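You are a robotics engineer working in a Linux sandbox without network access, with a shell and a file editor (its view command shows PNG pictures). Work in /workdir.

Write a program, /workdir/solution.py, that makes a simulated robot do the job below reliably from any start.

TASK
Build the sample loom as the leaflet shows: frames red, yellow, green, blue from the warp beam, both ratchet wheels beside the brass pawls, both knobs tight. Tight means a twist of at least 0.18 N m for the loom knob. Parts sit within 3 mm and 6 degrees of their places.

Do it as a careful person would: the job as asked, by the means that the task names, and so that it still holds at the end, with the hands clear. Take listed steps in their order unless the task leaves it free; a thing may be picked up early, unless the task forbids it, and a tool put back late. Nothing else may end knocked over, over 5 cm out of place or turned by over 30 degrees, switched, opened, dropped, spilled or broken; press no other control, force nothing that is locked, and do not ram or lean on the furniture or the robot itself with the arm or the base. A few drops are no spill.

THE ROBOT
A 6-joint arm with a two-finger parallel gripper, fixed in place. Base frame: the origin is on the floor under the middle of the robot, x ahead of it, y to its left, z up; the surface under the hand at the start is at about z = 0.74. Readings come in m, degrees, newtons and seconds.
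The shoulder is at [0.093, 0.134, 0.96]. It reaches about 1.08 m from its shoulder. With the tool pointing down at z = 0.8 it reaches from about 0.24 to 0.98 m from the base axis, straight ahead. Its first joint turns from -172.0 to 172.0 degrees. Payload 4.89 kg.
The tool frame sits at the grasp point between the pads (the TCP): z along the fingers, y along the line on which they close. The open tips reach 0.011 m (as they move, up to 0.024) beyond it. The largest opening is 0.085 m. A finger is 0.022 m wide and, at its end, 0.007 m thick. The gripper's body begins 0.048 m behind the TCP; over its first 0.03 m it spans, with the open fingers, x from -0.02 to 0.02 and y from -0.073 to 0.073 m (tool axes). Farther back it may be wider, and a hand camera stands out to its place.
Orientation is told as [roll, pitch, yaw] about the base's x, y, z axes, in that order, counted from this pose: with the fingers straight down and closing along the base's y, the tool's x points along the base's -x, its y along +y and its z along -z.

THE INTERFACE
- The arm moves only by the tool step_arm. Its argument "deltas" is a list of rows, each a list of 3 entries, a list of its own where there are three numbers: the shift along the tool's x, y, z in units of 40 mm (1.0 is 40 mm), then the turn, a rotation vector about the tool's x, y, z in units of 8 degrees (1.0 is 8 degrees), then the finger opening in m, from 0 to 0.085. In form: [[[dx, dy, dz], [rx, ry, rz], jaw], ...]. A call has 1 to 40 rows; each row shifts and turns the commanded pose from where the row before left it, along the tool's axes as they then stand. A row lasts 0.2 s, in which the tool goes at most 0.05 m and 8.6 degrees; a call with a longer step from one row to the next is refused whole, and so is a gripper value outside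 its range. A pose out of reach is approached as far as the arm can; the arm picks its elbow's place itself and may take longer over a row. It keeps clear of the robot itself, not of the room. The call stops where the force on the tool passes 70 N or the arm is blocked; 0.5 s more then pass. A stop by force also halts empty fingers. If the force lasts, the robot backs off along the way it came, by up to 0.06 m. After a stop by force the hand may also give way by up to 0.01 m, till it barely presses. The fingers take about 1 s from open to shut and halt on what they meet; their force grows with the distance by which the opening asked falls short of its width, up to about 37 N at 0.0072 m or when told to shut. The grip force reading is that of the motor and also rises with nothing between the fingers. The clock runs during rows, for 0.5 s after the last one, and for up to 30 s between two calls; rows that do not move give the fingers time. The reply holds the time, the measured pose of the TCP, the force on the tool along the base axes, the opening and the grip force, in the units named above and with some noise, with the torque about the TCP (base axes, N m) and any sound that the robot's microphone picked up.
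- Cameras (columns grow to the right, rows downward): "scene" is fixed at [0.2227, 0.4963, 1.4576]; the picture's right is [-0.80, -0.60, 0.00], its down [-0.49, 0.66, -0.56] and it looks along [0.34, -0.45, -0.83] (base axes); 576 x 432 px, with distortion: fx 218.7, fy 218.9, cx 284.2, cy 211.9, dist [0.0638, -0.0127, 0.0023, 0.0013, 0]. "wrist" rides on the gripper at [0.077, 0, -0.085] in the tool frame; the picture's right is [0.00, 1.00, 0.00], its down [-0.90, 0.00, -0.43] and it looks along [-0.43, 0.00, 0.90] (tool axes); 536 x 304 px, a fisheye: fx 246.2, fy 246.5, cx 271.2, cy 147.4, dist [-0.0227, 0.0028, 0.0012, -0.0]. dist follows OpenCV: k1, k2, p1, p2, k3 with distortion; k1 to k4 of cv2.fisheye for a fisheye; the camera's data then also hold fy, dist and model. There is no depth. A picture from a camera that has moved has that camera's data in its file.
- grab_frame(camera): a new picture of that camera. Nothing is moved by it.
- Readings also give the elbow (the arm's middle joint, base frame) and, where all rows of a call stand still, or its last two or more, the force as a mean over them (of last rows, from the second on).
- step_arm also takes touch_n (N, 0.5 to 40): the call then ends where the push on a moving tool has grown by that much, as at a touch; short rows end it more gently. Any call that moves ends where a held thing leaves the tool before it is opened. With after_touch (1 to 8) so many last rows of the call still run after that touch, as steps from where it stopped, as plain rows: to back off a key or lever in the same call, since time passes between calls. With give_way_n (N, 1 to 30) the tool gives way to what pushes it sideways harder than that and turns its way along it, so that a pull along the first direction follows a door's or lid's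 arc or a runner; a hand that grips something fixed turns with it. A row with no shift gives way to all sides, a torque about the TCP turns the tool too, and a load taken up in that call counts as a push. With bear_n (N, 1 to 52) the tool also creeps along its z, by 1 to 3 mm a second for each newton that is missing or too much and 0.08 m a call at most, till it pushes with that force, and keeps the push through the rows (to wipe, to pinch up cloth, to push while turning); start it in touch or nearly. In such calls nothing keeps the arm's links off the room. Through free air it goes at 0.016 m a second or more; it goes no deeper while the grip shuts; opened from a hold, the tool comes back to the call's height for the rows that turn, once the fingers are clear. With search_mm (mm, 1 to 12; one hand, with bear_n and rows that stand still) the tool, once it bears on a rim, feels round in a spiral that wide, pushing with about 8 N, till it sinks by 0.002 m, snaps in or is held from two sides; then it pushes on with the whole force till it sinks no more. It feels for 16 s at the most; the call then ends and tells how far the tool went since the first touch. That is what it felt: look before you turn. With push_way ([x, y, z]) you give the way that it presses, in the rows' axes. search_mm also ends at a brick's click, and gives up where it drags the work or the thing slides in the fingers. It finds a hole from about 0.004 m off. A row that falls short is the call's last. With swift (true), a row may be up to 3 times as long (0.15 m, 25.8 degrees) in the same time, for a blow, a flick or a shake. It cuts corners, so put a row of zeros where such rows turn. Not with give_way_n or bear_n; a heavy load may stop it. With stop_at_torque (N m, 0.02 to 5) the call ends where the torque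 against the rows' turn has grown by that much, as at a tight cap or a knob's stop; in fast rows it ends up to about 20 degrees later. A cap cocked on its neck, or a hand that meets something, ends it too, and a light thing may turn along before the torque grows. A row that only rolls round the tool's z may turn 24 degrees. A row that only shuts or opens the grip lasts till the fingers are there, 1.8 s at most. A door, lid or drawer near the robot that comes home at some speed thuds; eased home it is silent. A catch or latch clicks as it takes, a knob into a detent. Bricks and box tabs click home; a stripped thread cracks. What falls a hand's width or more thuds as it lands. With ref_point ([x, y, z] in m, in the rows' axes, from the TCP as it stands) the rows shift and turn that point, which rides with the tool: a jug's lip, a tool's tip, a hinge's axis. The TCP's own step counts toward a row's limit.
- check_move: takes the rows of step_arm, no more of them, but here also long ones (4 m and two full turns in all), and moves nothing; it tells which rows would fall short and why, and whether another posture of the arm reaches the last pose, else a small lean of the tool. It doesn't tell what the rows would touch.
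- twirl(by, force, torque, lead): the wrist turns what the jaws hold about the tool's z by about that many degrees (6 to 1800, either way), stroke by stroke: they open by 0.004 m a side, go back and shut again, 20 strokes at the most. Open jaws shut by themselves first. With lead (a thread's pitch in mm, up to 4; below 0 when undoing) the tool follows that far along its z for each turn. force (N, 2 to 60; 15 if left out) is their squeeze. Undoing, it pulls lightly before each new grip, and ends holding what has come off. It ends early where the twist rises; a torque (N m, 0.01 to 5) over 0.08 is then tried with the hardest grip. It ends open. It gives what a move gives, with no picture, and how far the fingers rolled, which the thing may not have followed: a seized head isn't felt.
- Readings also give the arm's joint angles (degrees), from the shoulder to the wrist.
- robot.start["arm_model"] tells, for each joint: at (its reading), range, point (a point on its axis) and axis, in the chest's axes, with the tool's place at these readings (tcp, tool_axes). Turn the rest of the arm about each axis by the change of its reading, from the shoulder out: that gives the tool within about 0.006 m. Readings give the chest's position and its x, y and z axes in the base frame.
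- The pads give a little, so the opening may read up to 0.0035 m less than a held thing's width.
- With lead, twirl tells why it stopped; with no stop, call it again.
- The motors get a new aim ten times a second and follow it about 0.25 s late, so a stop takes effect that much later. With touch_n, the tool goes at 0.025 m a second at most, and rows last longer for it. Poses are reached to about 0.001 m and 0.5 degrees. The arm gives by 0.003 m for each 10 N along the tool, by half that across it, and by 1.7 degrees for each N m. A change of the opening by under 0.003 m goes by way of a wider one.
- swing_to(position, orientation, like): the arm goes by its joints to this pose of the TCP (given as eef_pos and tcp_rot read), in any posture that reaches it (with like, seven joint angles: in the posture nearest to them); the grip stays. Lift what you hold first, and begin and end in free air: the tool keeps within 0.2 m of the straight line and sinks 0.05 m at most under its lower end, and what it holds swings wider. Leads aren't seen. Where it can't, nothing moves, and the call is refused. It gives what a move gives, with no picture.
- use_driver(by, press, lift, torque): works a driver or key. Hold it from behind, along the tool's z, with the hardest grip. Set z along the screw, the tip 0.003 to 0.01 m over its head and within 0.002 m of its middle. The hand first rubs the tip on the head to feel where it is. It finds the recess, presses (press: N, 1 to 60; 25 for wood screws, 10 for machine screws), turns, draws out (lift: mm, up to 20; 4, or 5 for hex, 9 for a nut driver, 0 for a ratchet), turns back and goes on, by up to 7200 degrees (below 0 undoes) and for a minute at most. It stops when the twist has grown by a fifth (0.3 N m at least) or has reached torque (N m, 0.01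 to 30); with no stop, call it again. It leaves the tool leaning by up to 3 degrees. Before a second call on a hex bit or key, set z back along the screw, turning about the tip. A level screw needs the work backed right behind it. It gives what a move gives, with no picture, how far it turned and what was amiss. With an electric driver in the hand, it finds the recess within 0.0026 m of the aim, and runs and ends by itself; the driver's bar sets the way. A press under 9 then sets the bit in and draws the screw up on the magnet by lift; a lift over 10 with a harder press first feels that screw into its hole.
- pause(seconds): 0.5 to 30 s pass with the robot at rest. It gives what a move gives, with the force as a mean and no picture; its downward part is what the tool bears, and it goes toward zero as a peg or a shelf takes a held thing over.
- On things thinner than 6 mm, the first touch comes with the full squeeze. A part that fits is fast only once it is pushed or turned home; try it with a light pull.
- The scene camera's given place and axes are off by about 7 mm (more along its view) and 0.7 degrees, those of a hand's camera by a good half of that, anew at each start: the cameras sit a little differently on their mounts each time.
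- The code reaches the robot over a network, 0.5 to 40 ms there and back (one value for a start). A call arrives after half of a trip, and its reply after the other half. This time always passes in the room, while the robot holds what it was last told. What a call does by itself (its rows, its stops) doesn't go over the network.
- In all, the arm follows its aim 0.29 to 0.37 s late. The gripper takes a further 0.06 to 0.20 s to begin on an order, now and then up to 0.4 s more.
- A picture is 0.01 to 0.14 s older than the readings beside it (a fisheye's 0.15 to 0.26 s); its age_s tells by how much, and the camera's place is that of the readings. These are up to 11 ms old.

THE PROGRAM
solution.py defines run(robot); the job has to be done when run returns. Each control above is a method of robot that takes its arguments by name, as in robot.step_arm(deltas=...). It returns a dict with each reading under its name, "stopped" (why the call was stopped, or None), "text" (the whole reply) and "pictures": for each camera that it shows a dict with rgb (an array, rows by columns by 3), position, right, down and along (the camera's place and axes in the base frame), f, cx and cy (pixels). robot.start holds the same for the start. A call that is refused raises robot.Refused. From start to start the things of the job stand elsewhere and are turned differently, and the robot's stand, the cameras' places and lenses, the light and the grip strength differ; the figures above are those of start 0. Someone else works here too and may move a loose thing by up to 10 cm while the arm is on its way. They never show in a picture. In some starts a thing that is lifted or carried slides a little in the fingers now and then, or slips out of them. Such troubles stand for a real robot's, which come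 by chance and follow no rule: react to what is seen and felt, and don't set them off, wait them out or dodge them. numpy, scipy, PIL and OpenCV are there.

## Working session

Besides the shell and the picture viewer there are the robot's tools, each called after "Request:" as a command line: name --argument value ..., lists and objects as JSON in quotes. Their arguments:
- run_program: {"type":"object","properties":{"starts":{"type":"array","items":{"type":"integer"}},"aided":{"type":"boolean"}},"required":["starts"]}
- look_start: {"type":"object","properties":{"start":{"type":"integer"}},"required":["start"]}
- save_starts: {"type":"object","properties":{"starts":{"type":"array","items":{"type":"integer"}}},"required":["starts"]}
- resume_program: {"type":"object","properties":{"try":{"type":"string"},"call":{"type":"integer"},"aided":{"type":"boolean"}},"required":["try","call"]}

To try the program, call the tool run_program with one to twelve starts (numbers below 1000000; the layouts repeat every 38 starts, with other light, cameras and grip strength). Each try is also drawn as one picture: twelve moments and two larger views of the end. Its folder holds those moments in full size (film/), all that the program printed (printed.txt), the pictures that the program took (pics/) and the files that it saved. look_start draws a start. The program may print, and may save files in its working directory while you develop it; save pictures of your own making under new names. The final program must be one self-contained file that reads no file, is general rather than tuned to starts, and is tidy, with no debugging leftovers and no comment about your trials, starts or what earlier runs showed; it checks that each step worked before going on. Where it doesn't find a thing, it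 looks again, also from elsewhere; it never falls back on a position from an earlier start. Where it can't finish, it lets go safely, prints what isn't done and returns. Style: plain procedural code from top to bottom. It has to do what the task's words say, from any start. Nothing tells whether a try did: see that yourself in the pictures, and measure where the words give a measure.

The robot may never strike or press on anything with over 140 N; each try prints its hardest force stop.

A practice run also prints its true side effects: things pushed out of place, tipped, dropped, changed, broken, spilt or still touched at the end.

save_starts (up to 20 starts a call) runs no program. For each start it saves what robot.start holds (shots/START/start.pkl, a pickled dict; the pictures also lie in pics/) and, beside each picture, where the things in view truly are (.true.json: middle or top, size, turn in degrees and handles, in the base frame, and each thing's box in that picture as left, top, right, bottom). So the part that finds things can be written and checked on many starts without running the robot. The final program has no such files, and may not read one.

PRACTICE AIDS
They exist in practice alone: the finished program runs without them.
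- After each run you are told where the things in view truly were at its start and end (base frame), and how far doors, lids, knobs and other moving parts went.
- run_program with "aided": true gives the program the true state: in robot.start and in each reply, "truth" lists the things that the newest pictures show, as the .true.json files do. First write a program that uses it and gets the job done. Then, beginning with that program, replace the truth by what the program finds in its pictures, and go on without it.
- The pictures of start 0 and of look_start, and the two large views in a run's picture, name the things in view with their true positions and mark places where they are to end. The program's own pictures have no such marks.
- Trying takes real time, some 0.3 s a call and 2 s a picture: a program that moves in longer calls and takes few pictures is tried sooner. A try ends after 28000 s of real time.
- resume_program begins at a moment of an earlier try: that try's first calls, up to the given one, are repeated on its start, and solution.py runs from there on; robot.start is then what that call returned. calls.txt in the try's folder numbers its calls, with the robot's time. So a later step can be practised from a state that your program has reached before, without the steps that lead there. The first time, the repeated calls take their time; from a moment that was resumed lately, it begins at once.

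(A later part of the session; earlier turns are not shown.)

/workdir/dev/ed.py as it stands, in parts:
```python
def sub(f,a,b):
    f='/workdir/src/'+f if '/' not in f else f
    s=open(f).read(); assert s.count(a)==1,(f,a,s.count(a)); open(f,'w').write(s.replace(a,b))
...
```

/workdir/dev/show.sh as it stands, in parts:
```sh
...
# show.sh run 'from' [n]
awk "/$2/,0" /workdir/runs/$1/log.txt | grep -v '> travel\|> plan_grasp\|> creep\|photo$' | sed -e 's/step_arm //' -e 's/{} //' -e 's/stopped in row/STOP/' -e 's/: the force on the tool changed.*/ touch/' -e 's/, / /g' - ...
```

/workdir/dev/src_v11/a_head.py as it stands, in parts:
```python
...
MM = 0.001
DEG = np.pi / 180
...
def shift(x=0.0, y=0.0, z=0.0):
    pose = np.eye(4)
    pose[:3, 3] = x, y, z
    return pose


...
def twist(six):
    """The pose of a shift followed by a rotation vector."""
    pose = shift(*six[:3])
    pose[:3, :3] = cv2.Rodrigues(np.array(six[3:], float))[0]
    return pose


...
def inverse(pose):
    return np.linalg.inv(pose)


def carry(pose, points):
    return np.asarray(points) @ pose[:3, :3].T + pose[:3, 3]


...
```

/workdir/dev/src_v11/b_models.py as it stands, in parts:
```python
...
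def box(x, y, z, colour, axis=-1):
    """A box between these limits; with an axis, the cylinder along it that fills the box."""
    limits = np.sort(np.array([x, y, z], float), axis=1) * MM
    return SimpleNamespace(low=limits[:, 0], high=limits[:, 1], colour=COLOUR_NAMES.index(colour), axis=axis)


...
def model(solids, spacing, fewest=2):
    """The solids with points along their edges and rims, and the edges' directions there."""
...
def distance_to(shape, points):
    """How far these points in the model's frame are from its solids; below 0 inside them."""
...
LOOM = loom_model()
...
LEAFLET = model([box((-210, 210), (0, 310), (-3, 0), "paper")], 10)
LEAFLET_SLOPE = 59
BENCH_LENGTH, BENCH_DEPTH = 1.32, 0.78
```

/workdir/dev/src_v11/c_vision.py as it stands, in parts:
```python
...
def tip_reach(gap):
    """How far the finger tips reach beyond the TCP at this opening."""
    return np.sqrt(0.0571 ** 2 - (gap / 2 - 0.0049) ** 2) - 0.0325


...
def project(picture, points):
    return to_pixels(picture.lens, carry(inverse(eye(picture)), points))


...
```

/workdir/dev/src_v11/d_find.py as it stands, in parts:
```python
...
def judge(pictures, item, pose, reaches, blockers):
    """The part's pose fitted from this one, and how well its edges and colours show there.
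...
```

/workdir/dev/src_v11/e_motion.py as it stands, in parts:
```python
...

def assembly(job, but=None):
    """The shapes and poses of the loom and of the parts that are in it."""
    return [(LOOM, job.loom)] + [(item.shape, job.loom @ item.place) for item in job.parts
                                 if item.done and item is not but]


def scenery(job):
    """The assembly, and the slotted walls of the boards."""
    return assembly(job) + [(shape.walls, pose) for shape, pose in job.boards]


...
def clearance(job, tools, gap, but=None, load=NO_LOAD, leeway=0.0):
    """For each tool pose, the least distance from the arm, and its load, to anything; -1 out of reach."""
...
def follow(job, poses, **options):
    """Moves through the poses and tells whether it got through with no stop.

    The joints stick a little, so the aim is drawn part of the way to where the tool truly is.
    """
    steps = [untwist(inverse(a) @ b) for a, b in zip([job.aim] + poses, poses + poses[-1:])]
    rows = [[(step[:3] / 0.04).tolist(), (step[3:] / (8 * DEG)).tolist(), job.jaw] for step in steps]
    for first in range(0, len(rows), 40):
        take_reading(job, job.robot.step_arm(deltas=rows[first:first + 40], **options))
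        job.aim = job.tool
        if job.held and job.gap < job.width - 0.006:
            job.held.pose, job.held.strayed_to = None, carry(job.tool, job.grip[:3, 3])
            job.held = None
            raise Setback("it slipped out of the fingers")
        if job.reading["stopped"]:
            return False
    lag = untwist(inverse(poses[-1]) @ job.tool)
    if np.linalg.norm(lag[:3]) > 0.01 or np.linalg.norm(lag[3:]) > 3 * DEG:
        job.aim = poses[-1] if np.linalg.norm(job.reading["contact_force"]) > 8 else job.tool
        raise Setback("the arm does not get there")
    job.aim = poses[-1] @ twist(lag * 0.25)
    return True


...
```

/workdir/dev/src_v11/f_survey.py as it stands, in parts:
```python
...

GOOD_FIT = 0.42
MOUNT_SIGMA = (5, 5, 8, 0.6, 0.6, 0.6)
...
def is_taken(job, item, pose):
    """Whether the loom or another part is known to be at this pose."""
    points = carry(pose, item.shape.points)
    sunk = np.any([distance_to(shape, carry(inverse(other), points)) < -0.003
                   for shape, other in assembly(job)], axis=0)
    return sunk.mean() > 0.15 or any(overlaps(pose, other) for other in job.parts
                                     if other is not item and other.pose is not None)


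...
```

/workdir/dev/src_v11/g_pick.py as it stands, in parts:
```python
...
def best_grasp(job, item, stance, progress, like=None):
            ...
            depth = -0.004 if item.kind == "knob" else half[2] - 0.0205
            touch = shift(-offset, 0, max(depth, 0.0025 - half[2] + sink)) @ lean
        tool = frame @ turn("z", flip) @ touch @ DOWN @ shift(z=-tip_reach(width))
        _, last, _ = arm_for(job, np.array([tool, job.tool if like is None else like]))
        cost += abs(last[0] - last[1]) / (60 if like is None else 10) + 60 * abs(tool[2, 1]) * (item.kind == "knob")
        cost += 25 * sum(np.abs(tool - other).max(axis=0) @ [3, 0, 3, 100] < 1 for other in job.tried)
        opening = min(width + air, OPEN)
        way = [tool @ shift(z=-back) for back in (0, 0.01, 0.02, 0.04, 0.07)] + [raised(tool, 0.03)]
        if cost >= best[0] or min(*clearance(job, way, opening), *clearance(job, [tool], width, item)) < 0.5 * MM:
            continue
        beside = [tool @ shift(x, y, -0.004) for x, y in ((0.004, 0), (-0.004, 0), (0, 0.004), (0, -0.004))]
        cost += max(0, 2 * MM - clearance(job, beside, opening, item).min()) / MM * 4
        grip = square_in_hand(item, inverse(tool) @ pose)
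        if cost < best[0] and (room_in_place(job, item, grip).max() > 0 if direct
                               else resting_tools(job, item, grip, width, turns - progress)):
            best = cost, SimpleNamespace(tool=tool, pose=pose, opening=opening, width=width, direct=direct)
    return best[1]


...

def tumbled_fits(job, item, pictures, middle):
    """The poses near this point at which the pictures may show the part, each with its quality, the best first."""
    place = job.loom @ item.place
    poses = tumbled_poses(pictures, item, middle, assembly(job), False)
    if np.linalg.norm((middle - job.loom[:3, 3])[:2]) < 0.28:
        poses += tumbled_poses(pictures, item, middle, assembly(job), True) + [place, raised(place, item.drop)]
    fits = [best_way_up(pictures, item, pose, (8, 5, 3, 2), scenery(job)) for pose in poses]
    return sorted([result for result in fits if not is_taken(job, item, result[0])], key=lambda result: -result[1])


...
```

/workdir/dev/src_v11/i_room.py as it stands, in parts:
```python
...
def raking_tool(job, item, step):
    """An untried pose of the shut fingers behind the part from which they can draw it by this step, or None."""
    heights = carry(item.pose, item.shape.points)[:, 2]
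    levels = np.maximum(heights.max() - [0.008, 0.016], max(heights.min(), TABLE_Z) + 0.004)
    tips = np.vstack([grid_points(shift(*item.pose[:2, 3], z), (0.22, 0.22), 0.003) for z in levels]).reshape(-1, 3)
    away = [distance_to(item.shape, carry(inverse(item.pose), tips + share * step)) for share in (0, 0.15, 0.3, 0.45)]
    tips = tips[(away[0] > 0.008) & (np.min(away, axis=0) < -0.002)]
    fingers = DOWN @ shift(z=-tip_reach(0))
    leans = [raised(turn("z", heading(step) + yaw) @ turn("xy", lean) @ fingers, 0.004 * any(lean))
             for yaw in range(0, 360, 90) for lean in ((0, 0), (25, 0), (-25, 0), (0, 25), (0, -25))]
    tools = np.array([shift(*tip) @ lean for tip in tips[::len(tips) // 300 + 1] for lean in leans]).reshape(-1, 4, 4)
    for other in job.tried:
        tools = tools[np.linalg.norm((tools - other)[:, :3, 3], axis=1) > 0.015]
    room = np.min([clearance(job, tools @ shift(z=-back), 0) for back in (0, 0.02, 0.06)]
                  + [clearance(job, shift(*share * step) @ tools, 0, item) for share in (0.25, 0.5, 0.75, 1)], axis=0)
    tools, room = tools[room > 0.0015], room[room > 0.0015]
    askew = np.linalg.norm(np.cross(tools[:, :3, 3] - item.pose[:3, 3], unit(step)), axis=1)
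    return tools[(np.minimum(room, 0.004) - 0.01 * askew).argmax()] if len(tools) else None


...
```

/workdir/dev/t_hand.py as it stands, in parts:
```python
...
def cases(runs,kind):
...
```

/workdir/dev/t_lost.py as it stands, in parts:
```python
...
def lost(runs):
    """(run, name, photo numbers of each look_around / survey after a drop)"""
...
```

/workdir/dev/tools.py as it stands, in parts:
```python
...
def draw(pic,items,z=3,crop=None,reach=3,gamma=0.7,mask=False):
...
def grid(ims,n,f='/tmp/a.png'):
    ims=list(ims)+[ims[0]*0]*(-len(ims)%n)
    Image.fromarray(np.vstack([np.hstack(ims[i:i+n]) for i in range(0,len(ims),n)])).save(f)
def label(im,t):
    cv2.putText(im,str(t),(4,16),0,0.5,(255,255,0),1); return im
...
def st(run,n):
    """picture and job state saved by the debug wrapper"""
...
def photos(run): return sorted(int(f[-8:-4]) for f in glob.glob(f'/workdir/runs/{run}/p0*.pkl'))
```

View /tmp/a.png

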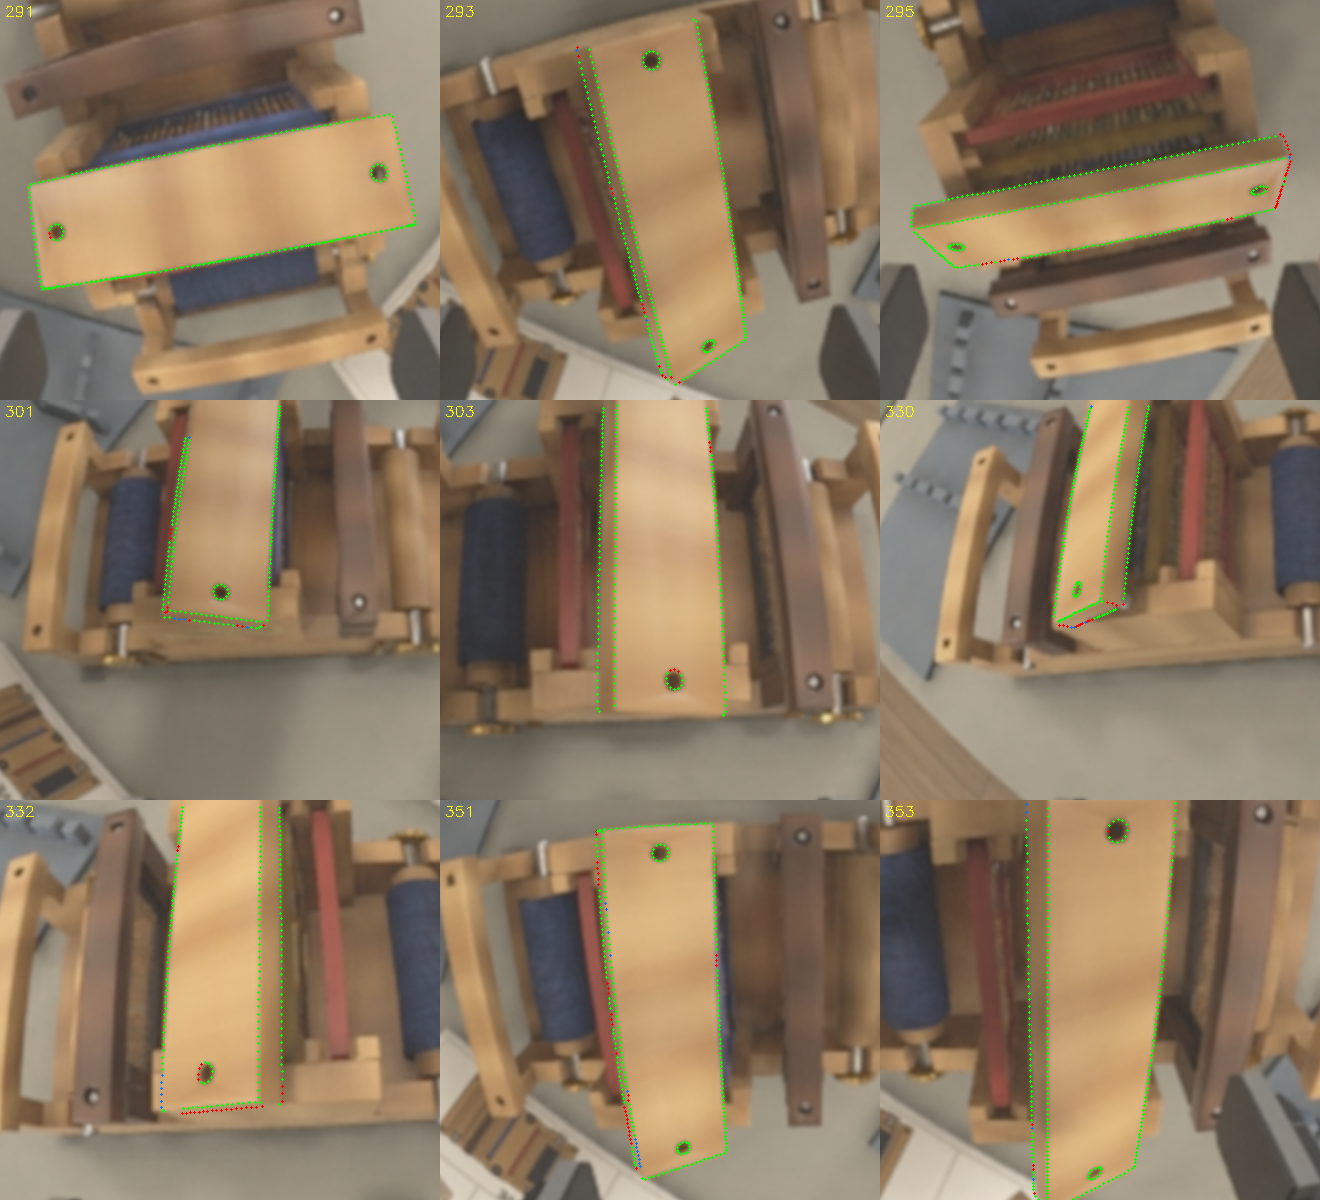

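```bash
cd /workdir; export OMP_NUM_THREADS=1; cat dev/t_lost.py; for r in 021 022 023 024 025 026 027 028 030 032; do echo $r $(ls runs/${r}_*/p0*.pkl 2>/dev/null | wc -l); done; awk '/> locate back cross beam/,/> put_in back cross/' runs/032_start1156/log.txt | grep -v "judge 1\|> travel\|> plan_grasp\|^ *< \|truth d\|rows [0-9]* {} \|tumbled\|Setback pick" | sed -e 's/step_arm //' -e 's/, / /g' -e 's/  */ /g' -e 's/ T \[[^]]*\]//' -e 's/: the force on the tool changed.*//' | cut -c1-130 | awk '/judge 2/{n++; if(n>1) next} !/judge 2/{n=0} {print}' | head -90
```

```text
exec(open('/workdir/dev/tools.py').read())
import re,os
def lost(runs):
    """(run, name, photo numbers of each look_around / survey after a drop)"""
    for run in runs:
        L=open(f'/workdir/runs/{run}/log.txt').read().split('\n'); name=None; cur=None
        for l in L:
            m=re.match(r'=== drop (.*) \d+',l)
            if m: name=m.group(1); first=True
            m=re.match(r'\s*> (look_around|look_everywhere) (.*)',l)
            if m: cur=[]; kind=m.group(1); nm=m.group(2); depth=len(l)-len(l.lstrip()); continue
            if cur is not None:
                if len(l)-len(l.lstrip())<=depth:
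                    yield run,nm,kind,cur; cur=None
                else:
                    m=re.search(r'#(\d+) photo',l)
                    if m: cur.append(int(m.group(1)))
if __name__=='__main__':
    seen=set(); ims=[]
    for run,name,kind,ns in lost(sorted(os.path.basename(r) for r in glob.glob(f'/workdir/runs/{sys.argv[1]}'))):
        if (run,name) in seen or not ns: continue
        seen.add((run,name))
        pic,job=st(run,ns[-1]); t=[t for t in pic.truth if t['name']==name]
        failed='FAILED '+name in open(f'/workdir/runs/{run}/log.txt').read()
        print(run,name,ns,'FAILED' if failed else '',[(x['centre'],x['yaw'],x['tilt']) for x in t], 'tool',pic.tool[:3,3])
        if failed and t:
            c=project(pic,[t[0]['centre']])[0]*2; im=draw(pic,[],2); x=int(np.clip(c[0]-200,0,im.shape[1]-400)); y=int(np.clip(c[1]-150,0,im.shape[0]-300))
            ims.append(label(np.ascontiguousarray(im[y:y+300,x:x+400]),f'{run[9:]} {name[:6]} {ns[-1]}'))
    grid(ims,4)
021 0
022 0
023 1083
024 518
025 251
026 0
027 1117
028 721
030 1479
032 1718
> locate back cross beam
 grasp [ 8. -0. 17.72 0. 0. 180. ] open 42 direct True turns 0
 #234 photo
 #236 photo
 judge 2 q 0.84 [ 625.06 -326.25 757.63] yaw 41.71 tilt 0.2 
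 grasp [ 8. 0. 17.72 0. -0. 180. ] open 42 direct True turns 0
> pick_up back cross beam
 > take_hold back cross beam
 settled [-0.96 0.48 -0.12 -0.1 -0.13 0.01]
 #238 photo
 !! Setback take_hold it is no longer where it was
> locate back cross beam
 grasp [-8. 0. 17.72 0. -0. 0. ] open 42 direct True turns 0
 #242 photo
 #244 photo
 judge 2 q 0.01 [ 622.77 -319.95 754.97] yaw 42.00 tilt 0.3 
 > look_around back cross beam
 #246 photo
 #248 photo
 #250 photo
 grasp [ 8. 0. 17.72 0. -0. 180. ] open 29 direct True turns 0
 #252 photo
 #254 photo
 judge 2 q 0.82 [ 595.54 -320.15 757.07] yaw -137.85 tilt 0.4 
 > survey
 #256 photo
 #258 photo
 #260 photo
 #262 photo
 #264 photo
 #266 photo
 #268 photo
 > survey_the_back
 #270 photo
 #272 photo
 #274 photo
 > sort_out
 back cross beam [ 595.54 -320.15 757.07] yaw -137.85 tilt 0.4
 front cross beam [ 584.58 -281.27 757.83] yaw 41.85 tilt 0.0
 castle board [ 170.04 -983.67 749.25] yaw -69.65 tilt 3.5
 first knob [ 102.92 -722.43 755.31] yaw -23.98 tilt 0.0
 second knob [ 55.63 -769.72 756.62] yaw 29.95 tilt 0.0
 grasp [ 8. 0. 17.72 0. 0. 180. ] open 29 direct True turns 0
> pick_up back cross beam
 > take_hold back cross beam
 settled [-0.22 0.08 -0.85 -0.21 -0.15 -0.15]
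 #277 photo
 #278 rows 12 {'touch_n': 3.5} t 488.0 p [ 589.5 -325. 784.5] r [0.3 -0.5 42.3] F [-1.1 -0.6 0.9] gap 29.3 0.3 stopped in row 10
 #279 rows 5 {'touch_n': 3.5} t 489.0 p [ 589.6 -325.1 784.5] r [0.3 -0.5 42.3] F [-1.2 0.6 1.6] gap 29.3 0.2 stopped in row 3
 !! Setback take_hold a finger met something
> locate back cross beam
 grasp [-20. 0. 17.72 -0. -0. 0. ] open 29 direct True turns 0
 #283 photo
 #285 photo
 judge 2 q 0.78 [ 596.11 -320.33 757.96] yaw -137.88 tilt 0.2 
 grasp [-20. 0. 17.72 0. -0. 0. ] open 29 direct True turns 0
> pick_up back cross beam
 > take_hold back cross beam
 settled [ 0.58 0.46 0.26 -0.3 -0.1 0.02]
 #287 photo
 #288 rows 12 {'touch_n': 3.5} t 506.3 p [ 611. -306.8 784.8] r [0.2 0.1 -137.9] F [0.6 -1.0 0.3] gap 28.6 0.1 stopped in row 10
 #289 rows 5 {'touch_n': 3.5} t 507.4 p [ 611.1 -307. 784.7] r [0.2 0.1 -137.9] F [0.2 0.1 0.6] gap 28.6 0.1 stopped in row 3
 !! Setback take_hold a finger met something
> locate back cross beam
 grasp [ 36. 0. 17.72 0. -0. 180. ] open 29 direct True turns 0
 #293 photo
 #295 photo
 judge 2 q 0.70 [ 595.58 -320.5 757.38] yaw -137.89 tilt 0.2 
 grasp [ 36. 0. 17.72 0. -0. 180. ] open 29 direct True turns 0
> pick_up back cross beam
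 > take_hold back cross beam
 settled [ 0.35 -0.24 -0.98 -0.2 -0.05 0.11]
 #297 photo
 #298 rows 12 {'touch_n': 3.5} t 525.1 p [ 568.4 -346.3 784.4] r [0.3 -0.1 42.0] F [-0.2 -1.5 0.9] gap 29.0 0.0 stopped in row 10
 #299 rows 5 {'touch_n': 3.5} t 526.2 p [ 568.9 -345.7 784.3] r [0.3 -0.1 42.0] F [0.6 0.3 0.4] gap 29.9 0.0 stopped in row 3
 !! Setback take_hold a finger met something
> locate back cross beam
 grasp [-55. 0. 17.72 0. -0. -0. ] open 29 direct True turns 0
 #303 photo
 #305 photo
 judge 2 q 0.82 [ 595.75 -320.32 757.7 ] yaw -137.87 tilt 0.3 
 grasp [-55. 0. 17.72 -0. -0. 0. ] open 29 direct True turns 0
> pick_up back cross beam
 > take_hold back cross beam
 settled [ 0.16 0.06 -0.62 -0.3 -0.16 -0.27]
 #307 photo
 #308 rows 12 {'touch_n': 3.5} t 543.3 p [ 636.4 -282.6 784.6] r [-0.2 0.4 -138.1] F [-0.7 0.3 0.7] gap 29.3 0.5 stopped in row 10
 #309 rows 4 {'touch_n': 3.5} t 544.3 p [ 636.4 -282.7 784.6] r [-0.2 0.4 -138.1] F [0.2 -0.5 1.2] gap 29.3 0.0 stopped in row 3
 !! Setback take_hold a finger met something
> locate back cross beam
```

```bash
cd /workdir; export OMP_NUM_THREADS=1; awk '/#309 /,/> put_in back cross/' runs/032_start1156/log.txt | grep -v "judge 1\|> travel\|> plan_grasp\|^ *< \|truth d\|tumbled\|Setback pick" | sed -e 's/step_arm //' -e 's/, / /g' -e 's/  */ /g' -e 's/ T \[[^]]*\]//' | cut -c1-230 | head -40; awk '/> locate front cross/,/> put_in front/' runs/032_start1156/log.txt | grep "judge 2" | head -2; python3 - <<'E'
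exec(open('/workdir/dev/tools.py').read())
ims=[]
for n in (277,287,305,307):
    p,job=st('032_start1156',n); ims.append(label(draw(p,[(job.by[k].shape,job.by[k].pose) for k in ('back cross beam','front cross beam')],z=1.5,crop=None)[:,150:654].copy(),n))
grid(ims,2)
E
```

```text
 #309 rows 4 {'touch_n': 3.5} t 544.3 p [ 636.4 -282.7 784.6] r [-0.2 0.4 -138.1] F [0.2 -0.5 1.2] gap 29.3 0.0 stopped in row 3: the force on the tool changed by as much as was asked; the commanded pose now lies on the row's line
 #310 rows 4 {} t 545.7 p [ 636.6 -282.4 833.6] r [0.2 0.1 -137.6] F [-0.4 -0.5 -0.3] gap 29.3 0.0 
 !! Setback take_hold a finger met something
> locate back cross beam
 #311 rows 1 {} t 547.4 p [ 636.6 -282.4 833.6] r [0.2 0.1 -137.6] F [0.1 -0.1 -0.1] gap 84.9 0.0 
 grasp [ 72. -0. 17.72 0. -0. 180. ] open 29 direct True turns 0
 #312 rows 25 {} t 554.3 p [ 509.6 -303. 904.9] r [-0.3 -0.2 42.4] F [0.2 0.3 -1.0] gap 84.9 0.1 
 #313 photo
 #314 rows 5 {} t 556.0 p [ 541.9 -367.8 845.3] r [-0.3 -0.2 42.4] F [1.0 0.4 0.3] gap 84.9 0.1 
 #315 photo
 judge 2 q 0.69 [ 594.74 -320.83 758.86] yaw -137.94 tilt 0.3 
 judge 2 q 0.69 [ 594.74 -320.83 758.85] yaw -137.94 tilt 0.3 
 judge 2 q 0.61 [ 592.28 -323.74 766.5 ] yaw -137.89 tilt 101.7 
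 judge 2 q 0.27 [ 657.49 -264. 759.4 ] yaw -137.83 tilt 0.1 
 judge 2 q 0.32 [ 645.21 -275.17 759.43] yaw -137.93 tilt 0.1 
 judge 2 q 0.34 [ 633.22 -285.98 759.41] yaw -137.91 tilt 0.1 
 judge 2 q 0.35 [ 624.3 -294.05 759.38] yaw -137.90 tilt 0.1 
 judge 2 q 0.41 [ 613.54 -303.78 759.38] yaw -137.90 tilt 0.1 
 judge 2 q 0.52 [ 605.83 -310.76 759.21] yaw -137.92 tilt 0.1 
 judge 2 q 0.69 [ 594.72 -320.84 758.88] yaw -137.94 tilt 0.3 
 judge 2 q 0.69 [ 594.73 -320.83 758.87] yaw -137.94 tilt 0.3 
 judge 2 q 0.44 [ 583.35 -331.09 759.16] yaw -137.92 tilt 0.0 
 judge 2 q 0.39 [ 570.29 -342.88 759.16] yaw -137.91 tilt 0.3 
 judge 2 q 0.33 [ 557.98 -354. 759.08] yaw -137.90 tilt 0.2 
 judge 2 q 0.32 [ 550.22 -361.01 759.06] yaw -137.87 tilt 0.3 
 judge 2 q 0.27 [ 539.38 -370.85 758.92] yaw -137.83 tilt 0.4 
 judge 2 q 0.24 [ 524.54 -384.35 758.74] yaw -137.76 tilt 0.4 
 grasp [ 72. -0. 17.72 0. 0. 180. ] open 29 direct True turns 0
> pick_up back cross beam
 > take_hold back cross beam
 #316 rows 6 {} t 561.1 p [ 542.2 -368.9 809. ] r [-0.1 0.5 42.4] F [0.1 0.3 -0.2] gap 28.2 0.0 
 settled [-0.46 -0.52 -0.05 0.1 0.2 -0.34]
 #317 photo
 #318 rows 12 {'touch_n': 3.5} t 563.9 p [ 541.6 -370.5 784.3] r [-0.1 0.4 41.9] F [0.5 -0.2 1.6] gap 28.2 0.1 stopped in row 11: the force on the tool changed by as much as was asked; the commanded pose now lies on the row's line
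 #319 rows 4 {'touch_n': 3.5} t 565.4 p [ 541.3 -369. 776.6] r [-0.1 0.5 41.9] F [0.3 0.0 0.9] gap 28.2 0.0 
 #320 rows 1 {} t 566.6 p [ 541.3 -369. 776.6] r [-0.1 0.4 42.4] F [1.0 0.0 -0.1] gap 21.8 19.6 
 #321 photo
 grip q 0.77 [ -72.24 -0.21 19.68 -1.83 -0.02 -179.84] 
 #322 rows 7 {'touch_n': 10} t 568.7 p [ 541.5 -368.4 807. ] r [-0.1 0.5 42.4] F [-0.4 0.8 0.2] gap 21.8 20.4 
> put_in back cross beam
 judge 2 q 0.78 [ 584.77 -279.81  757.97] yaw 40.66 tilt 0.2 
 judge 2 q 0.84 [ 585.02 -280.06  757.92] yaw 40.70 tilt 2.7 
```

View /tmp/a.png

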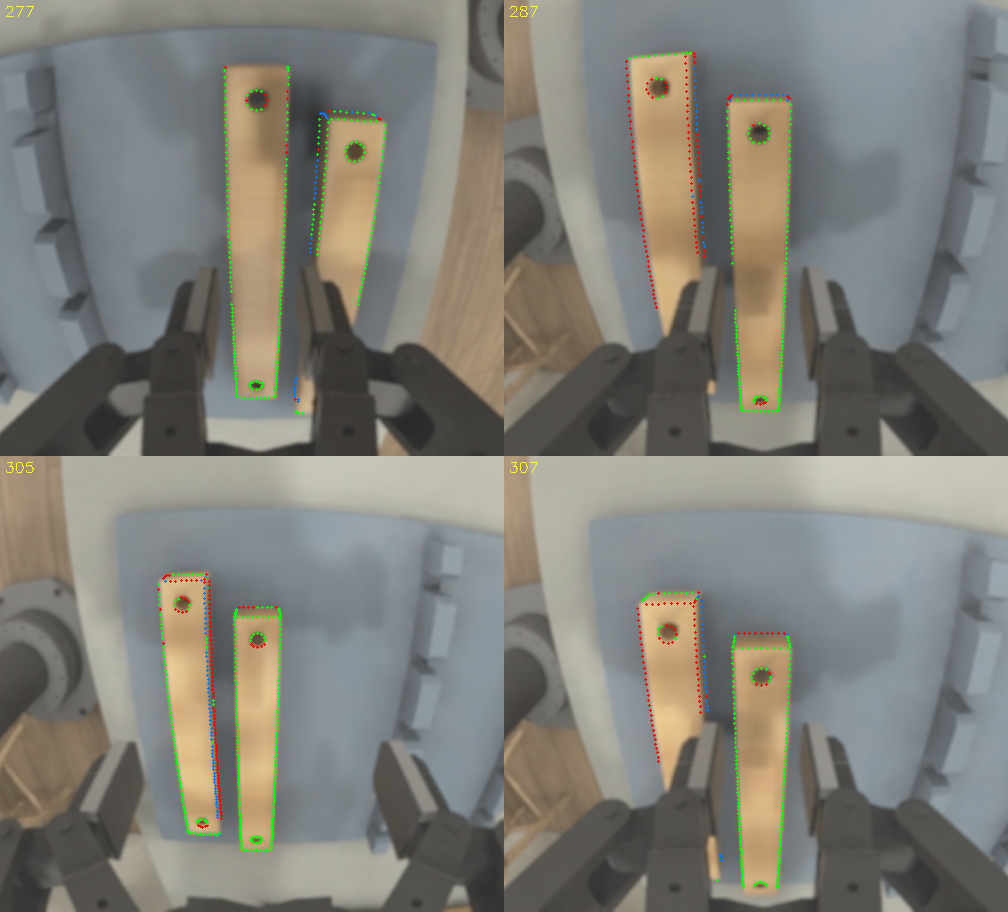

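```bash
cd /workdir; export OMP_NUM_THREADS=1; python3 - <<'E'
exec(open('/workdir/dev/tools.py').read())
ims=[]
for n in (287,277):
    p,job=st('032_start1156',n); z=10
    im=(255*(np.clip(p.rgb,0,255)/255)**0.55).astype(np.uint8); im=cv2.resize(im,None,fx=z,fy=z,interpolation=cv2.INTER_CUBIC)
    tip,pad=tip_reach(job.gap),job.gap/2
    for side in (1,-1):
        for x,y,c in ((0.011,0,(0,255,0)),(0.011,0.0072,(0,255,0)),(0.007,0.010,(255,255,0)),(0.007,0.013,(255,0,0))):
            for b in (0,0.0065,0.013,0.02,0.027):
                q=project(p,carry(p.tool,[(x,side*(pad+y),tip-b)]))[0]; cv2.circle(im,tuple(((q+.5)*z-.5).round().astype(int).tolist()),2,c,-1)
    ims.append(im[1700:2300,2000:3500].copy())
grid(ims,1)
E
grep -A22 "> put_in green" runs/032_start1156/log.txt | grep "step_arm" | cut -c1-190
```

```text
  #142 step_arm rows 26 {} t 263.1 p [ 440.9 -646.8  980.6] r [0.6, -0.5, -153.3] F [0.4, 0.7, 0.2] T [-0.02, 0.01, -0.01] gap 7.9 20.0 
 #144 step_arm rows 4 {} t 264.7 p [ 441.1 -646.8  955.1] r [0.6, -0.5, -153.8] F [0.5, -0.6, 0.3] T [-0.01, -0.02, 0.0] gap 7.9 19.7 
 #146 step_arm rows 3 {} t 266.0 p [ 441.2 -645.6  945.8] r [0.8, 0.0, -153.8] F [-0.2, -0.3, 0.2] T [0.0, 0.0, -0.01] gap 7.5 19.8 
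 #147 step_arm rows 2 {} t 267.2 p [ 440.2 -647.   945.9] r [0.8, 0.0, -153.8] F [0.0, 0.4, -0.6] T [0.0, -0.05, 0.04] gap 7.5 20.2 
 #148 step_arm rows 2 {} t 268.3 p [ 440.2 -646.8  946.8] r [0.8, 0.0, -153.8] F [0.0, -1.0, 0.9] T [-0.02, -0.01, 0.01] gap 7.5 19.3 
 #149 step_arm rows 10 {'touch_n': 3.5} t 270.9 p [ 439.7 -646.4  937.4] r [0.8, 0.0, -153.8] F [0.2, 0.0, -0.5] T [0.01, 0.0, 0.01] gap 7.5 20.3 
 #150 step_arm rows 20 {'touch_n': 9} t 275.6 p [ 439.4 -646.5  865.4] r [0.9, 0.0, -153.8] F [4.5, -1.0, 1.7] T [-0.03, -0.02, 0.03] gap 7.8 19.9 
 #151 step_arm rows 15 {'touch_n': 5} t 278.4 p [ 439.5 -646.7  856.2] r [0.9, 0.1, -153.8] F [0.3, 0.4, 0.8] T [-0.01, -0.02, 0.0] gap 7.8 19.8 stopped in row 11: the force on the tool chan
 #152 step_arm rows 8 {'touch_n': 5} t 279.7 p [ 439.6 -646.7  856.1] r [0.9, 0.0, -153.8] F [0.2, -0.2, 1.0] T [0.02, -0.04, 0.0] gap 7.8 19.7 stopped in row 4: the force on the tool change
 #153 step_arm rows 1 {} t 280.9 p [ 439.  -644.8  856.3] r [0.7, 0.1, -154.3] F [-1.8, 3.5, 0.8] T [0.02, 0.0, 0.01] gap 12.1 0.0 
 #154 step_arm rows 9 {} t 283.4 p [ 437.1 -645.8  925.8] r [0.8, 0.0, -154.3] F [0.2, 0.0, 0.0] T [-0.02, -0.03, -0.02] gap 13.2 0.1 
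```

View /tmp/a.png

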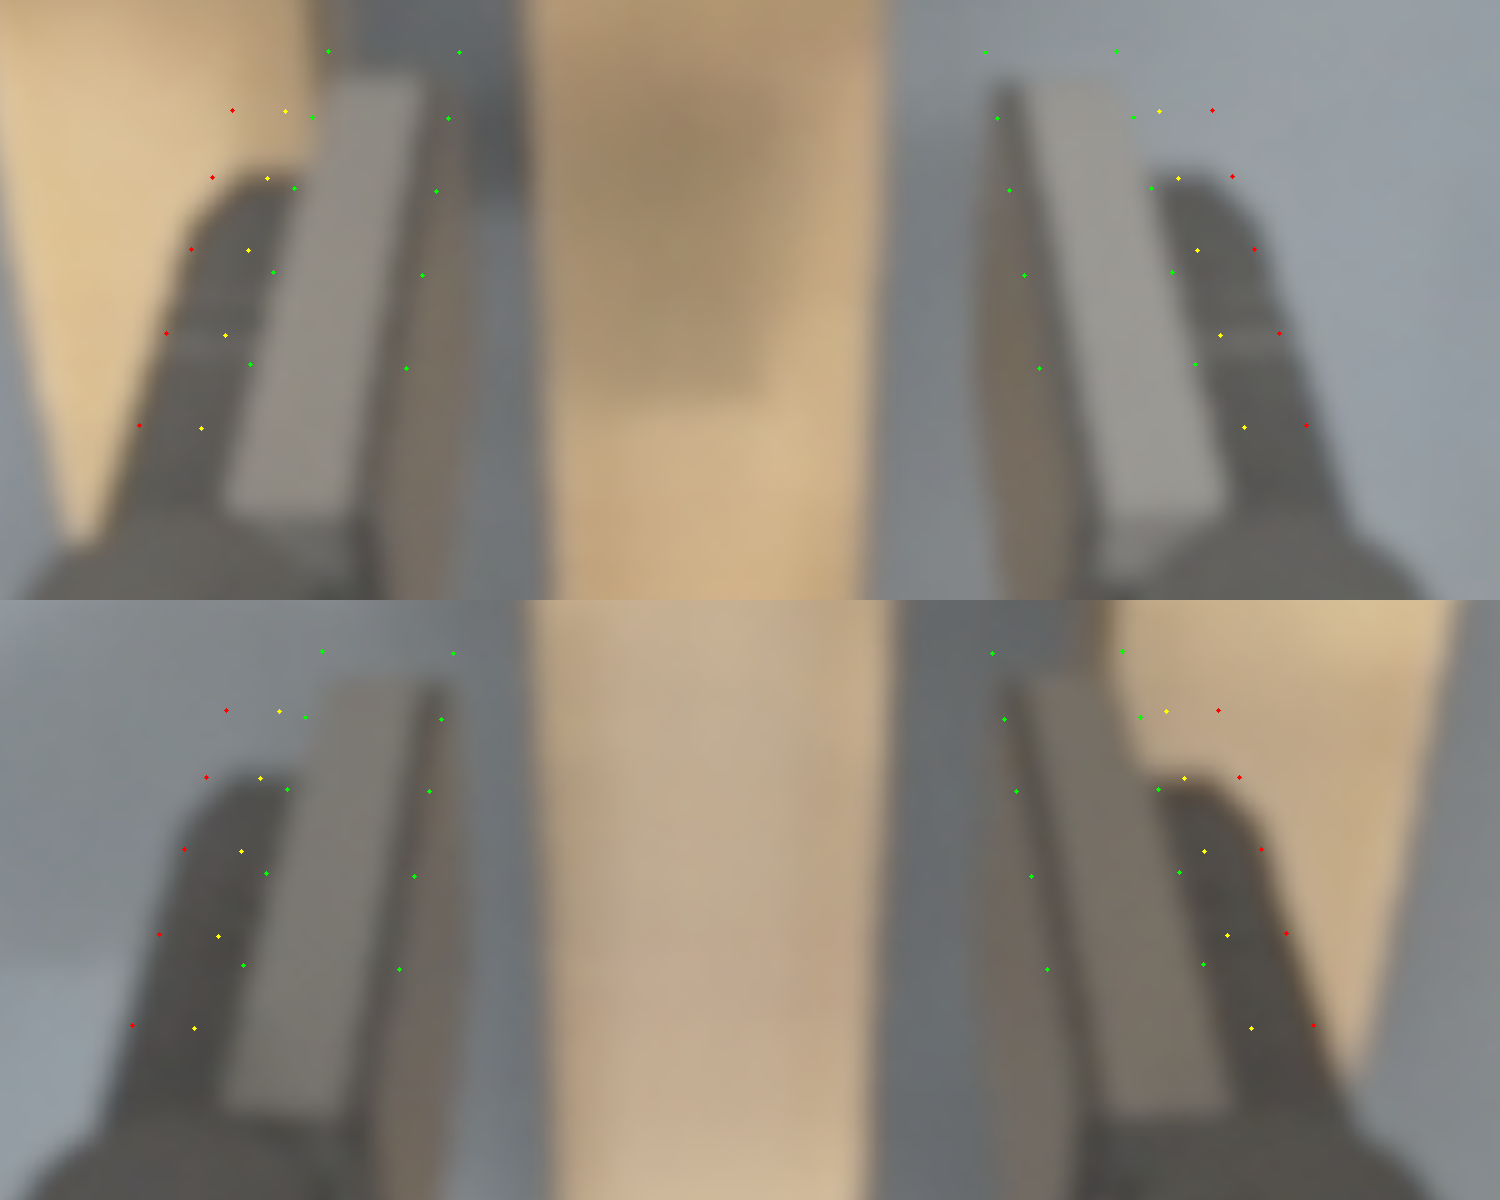

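```bash
cd /workdir; export OMP_NUM_THREADS=1; grep -n "assembly(job, " src/*.py; python3 - <<'E'
exec(open('/workdir/dev/ed.py').read())
sub('e_motion.py','''def assembly(job, but=None):
    """The shapes and poses of the loom and of the parts that are in it."""
    return [(LOOM, job.loom)] + [(item.shape, job.loom @ item.place) for item in job.parts
                                 if item.done and item is not but]
''','''def finger_ribs(gap):
    """Points on the ribs behind the pads, which count where the fingers reach into a narrow gap."""
    return np.array([(x, side * (gap / 2 + 0.0125), tip_reach(gap) - back)
                     for side in (1, -1) for x in (-0.007, 0.007) for back in (0.009, 0.015, 0.021, 0.027)])


def assembly(job):
    """The shapes and poses of the loom and of the parts that are in it."""
    return [(LOOM, job.loom)] + [(item.shape, job.loom @ item.place) for item in job.parts if item.done]
''')
sub('g_pick.py','''        if cost >= best[0] or min(*clearance(job, way, opening), *clearance(job, [tool], width, item)) < 0.5 * MM:
            continue
''','''        ribs = finger_ribs(opening)
        if (cost >= best[0] or clearance(job, way, opening, load=ribs).min() < 0.5 * MM
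                or clearance(job, [tool], width, item)[0] < 0.5 * MM):
            continue
''')
sub('g_pick.py','clearance(job, beside, opening, item).min()','clearance(job, beside, opening, item, ribs).min()')
sub('i_room.py','''    room = np.min([clearance(job, tools @ shift(z=-back), 0) for back in (0, 0.02, 0.06)]
                  + [clearance(job, shift(*share * step) @ tools, 0, item) for share in (0.25, 0.5, 0.75, 1)], axis=0)
''','''    way_in = [clearance(job, tools @ shift(z=-back), 0, load=finger_ribs(0)) for back in (0, 0.02, 0.06)]
    draw = [clearance(job, shift(*share * step) @ tools, 0, item, finger_ribs(0)) for share in (0.25, 0.5, 0.75, 1)]
    room = np.min(way_in + draw, axis=0)
''')
sub('g_pick.py','''def tumbled_fits(job, item, pictures, middle):''','''def improved_fits(job, item, pictures, fits):
    """These fits, the best first, after trying poses scattered around them till one leaves no doubt."""
    random = np.random.default_rng(0)
    spread = np.r_[np.array([4, 4, 4] if item.kind == "knob" else [15, 9, 9]) * MM,
                   np.array([30, 30, 0] if item.kind == "knob" else [40, 6, 6]) * DEG]
    for rank in random.geometric(0.3, 150) - 1:
        fits.sort(key=lambda result: -result[1])
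        if rank < len(fits) and fits[rank][1] > 0.15 and fits[0][1] < SURE_FIT:
            guess = fits[rank][0] @ twist(random.normal(0, spread) * random.uniform(0.4, 1.4))
            pose, quality = judge(pictures, item, guess, (12, 8, 5, 3, 2), scenery(job))
            if quality > fits[rank][1] and not is_taken(job, item, pose):
                fits[rank] = pose, quality
    return sorted(fits, key=lambda result: -result[1])


def tumbled_fits(job, item, pictures, middle):''')
sub('g_pick.py','''    return sorted([result for result in fits if not is_taken(job, item, result[0])], key=lambda result: -result[1])
''','''    return improved_fits(job, item, pictures, [result for result in fits if not is_taken(job, item, result[0])])
''')
sub('f_survey.py','GOOD_FIT = 0.42','GOOD_FIT, SURE_FIT = 0.42, 0.7')
sub('b_models.py','LEAFLET_SLOPE = 59','LEAFLET_BULK = model([box((-210, 210), (0, 310), (-150, 5), "any")], 200)\nLEAFLET_SLOPE = 59')
sub('f_survey.py','''    """Whether the loom or another part is known to be at this pose."""
    points = carry(pose, item.shape.points)
    sunk = np.any([distance_to(shape, carry(inverse(other), points)) < -0.003
                   for shape, other in assembly(job)], axis=0)
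''','''    """Whether the loom, the leaflet or another part is known to be at this pose."""
    points = carry(pose, item.shape.points)
    sunk = np.any([distance_to(shape, carry(inverse(other), points)) < -0.003
                   for shape, other in assembly(job) + [(LEAFLET_BULK, job.leaflet)] if other is not None], axis=0)
''')
E
cat > dev/t_shake.py <<'E'
exec(open('/workdir/dev/t_lost.py').read().split("\nif __name__")[0])
k=int(sys.argv[1]); seen=set(); cases=[]
for run,name,kind,ns in lost(sorted([os.path.basename(os.path.dirname(r)) for r in glob.glob('/workdir/runs/*/log.txt') if photos(os.path.basename(os.path.dirname(r)))],reverse=True)):
    if kind!='look_around' or len(ns)<2 or (run,name) in seen: continue
    seen.add((run,name)); cases.append((run,name,ns))
print(len(cases))
_imp=improved_fits
def improved_fits(job,item,pics,fits):
    global OLD,T0
    OLD=sorted(fits,key=lambda r:-r[1]); T0=time.time(); return _imp(job,item,pics,list(fits))
for run,name,ns in cases[k::2]:
    try: ps=[st(run,n) for n in ns]
    except OSError: continue
    job=ps[-1][1]; pics=[p for p,_ in ps]; it=job.by[name]
    if it.kind!='bar' and not run.startswith('032'): continue
    mid=np.mean([carry(p.tool,(-0.03,0,0.26)) for p in pics],0)
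    res=tumbled_fits(job,it,pics,mid)
    if not res or OLD[0][1]>0.7: continue
    tn='cross beam' if 'cross' in name else 'loom knob' if 'knob' in name else name
    ts=[t['centre'] for p in pics for t in p.truth or [] if t['name']==tn]
    e=lambda p: min([np.linalg.norm(p[:3,3]-t)*1000 for t in ts],default=-1)
    print(run,name[:8],ns[0],f'old q {OLD[0][1]:.2f} e {e(OLD[0][0]):.0f} -> q {res[0][1]:.2f} e {e(res[0][0]):.0f} moved {np.linalg.norm((OLD[0][0]-res[0][0])[:3,3])*1000:.0f} z {res[0][0][2,3]*1000:.0f}  {time.time()-T0:.0f}s',flush=True)
E
(timeout 330 python3 dev/t_shake.py 0 > /tmp/k1.txt 2>&1 & timeout 330 python3 dev/t_shake.py 1 > /tmp/k2.txt 2>&1; wait); cat /tmp/k1.txt /tmp/k2.txt
```

```text
src/e_motion.py:52:def assembly(job, but=None):
127
030_start77 front cr 734 old q 0.19 e 353 -> q 0.20 e 326 moved 262 z 837  12s
028_start46 reed rai 89 old q 0.65 e 1 -> q 0.75 e 1 moved 1 z 756  2s
028_start39 back cro 46 old q 0.42 e 21 -> q 0.42 e 9 moved 12 z 766  5s
027_start28 back cro 334 old q 0.68 e -1 -> q 0.69 e -1 moved 0 z 757  12s
023_start47 front cr 315 old q 0.59 e 2 -> q 0.63 e 4 moved 6 z 762  20s
127
032_start1153 castle b 291 old q 0.39 e -1 -> q 0.85 e -1 moved 14 z 877  2s
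030_start77 back cro 304 old q 0.29 e 37 -> q 0.86 e 1 moved 38 z 816  2s
023_start47 back cro 271 old q 0.68 e 2 -> q 0.69 e 2 moved 0 z 756  16s
```

```bash
cd /workdir; ls; ls src dev | head -120; wc -l src/*; cat build.sh
```

```text
build.sh
dev
pics
runs
shots
solution.py
src
start0
tab.py
dev:
P.json
ba.py
brief.sh
cam.py
col.py
ed.py
ex1.py
ex2.py
ex3.py
ex4.py
final_v10.py
h17.npy
jobs
jobs.py
lib0.py
loomfit.py
loomopt.py
meas.py
mkjobs.py
rebuild.py
resume.py
show.sh
slides.py
src_v1
src_v10
src_v11
src_v2
src_v3
src_v4
src_v5
src_v6
src_v7
src_v8
src_v9
stats.py
t1153.py
t29.py
t29b.py
t29c.py
t_boarddims.py
t_boards.py
t_boards2.py
t_cal.py
t_cal2.py
t_cal3.py
t_dims.py
t_find.py
t_free.py
t_grip.py
t_hand.py
t_knob.py
t_lost.py
t_lost2.py
t_plan.py
t_rest.py
t_rest2.py
t_rest3.py
t_room.py
t_route.py
t_shake.py
t_slide.py
t_tip.py
t_tip2.py
t_tip3.py
t_tumble.py
t_tumble2.py
tools.py
tries.py
v.py
wheels.py
wheels2.py
x1.py
x10.py
x11.py
x12.py
x2.py
x3.py
x4.py
x5.py
x6.py
x7.py
x8.py
x9.py
z_debug.py

src:
a_head.py
b_models.py
c_vision.py
d_find.py
e_motion.py
f_survey.py
g_pick.py
h_place.py
i_room.py
k_run.py
   72 src/a_head.py
  195 src/b_models.py
  242 src/c_vision.py
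  258 src/d_find.py
  256 src/e_motion.py
  128 src/f_survey.py
  381 src/g_pick.py
  150 src/h_place.py
   78 src/i_room.py
   90 src/k_run.py
 1850 total
#!/bin/bash
# build.sh [final | extra.py]
cd /workdir
cat src/*.py > solution.py
if [ "$1" != final ]; then
  echo "WRAPPED='pick_up unscrew locate put_in let_go travel survey survey_the_back get_bearings tighten set_down look_for_loom look_around look_everywhere find_loom_again rake_clear take_hold make_room final_check'.split()" >> solution.py
  cat dev/z_debug.py >> solution.py
  [ -n "$1" ] && cat "$1" >> solution.py
fi
python3 -c "import ast;ast.parse(open('solution.py').read())" && wc -l solution.py
```

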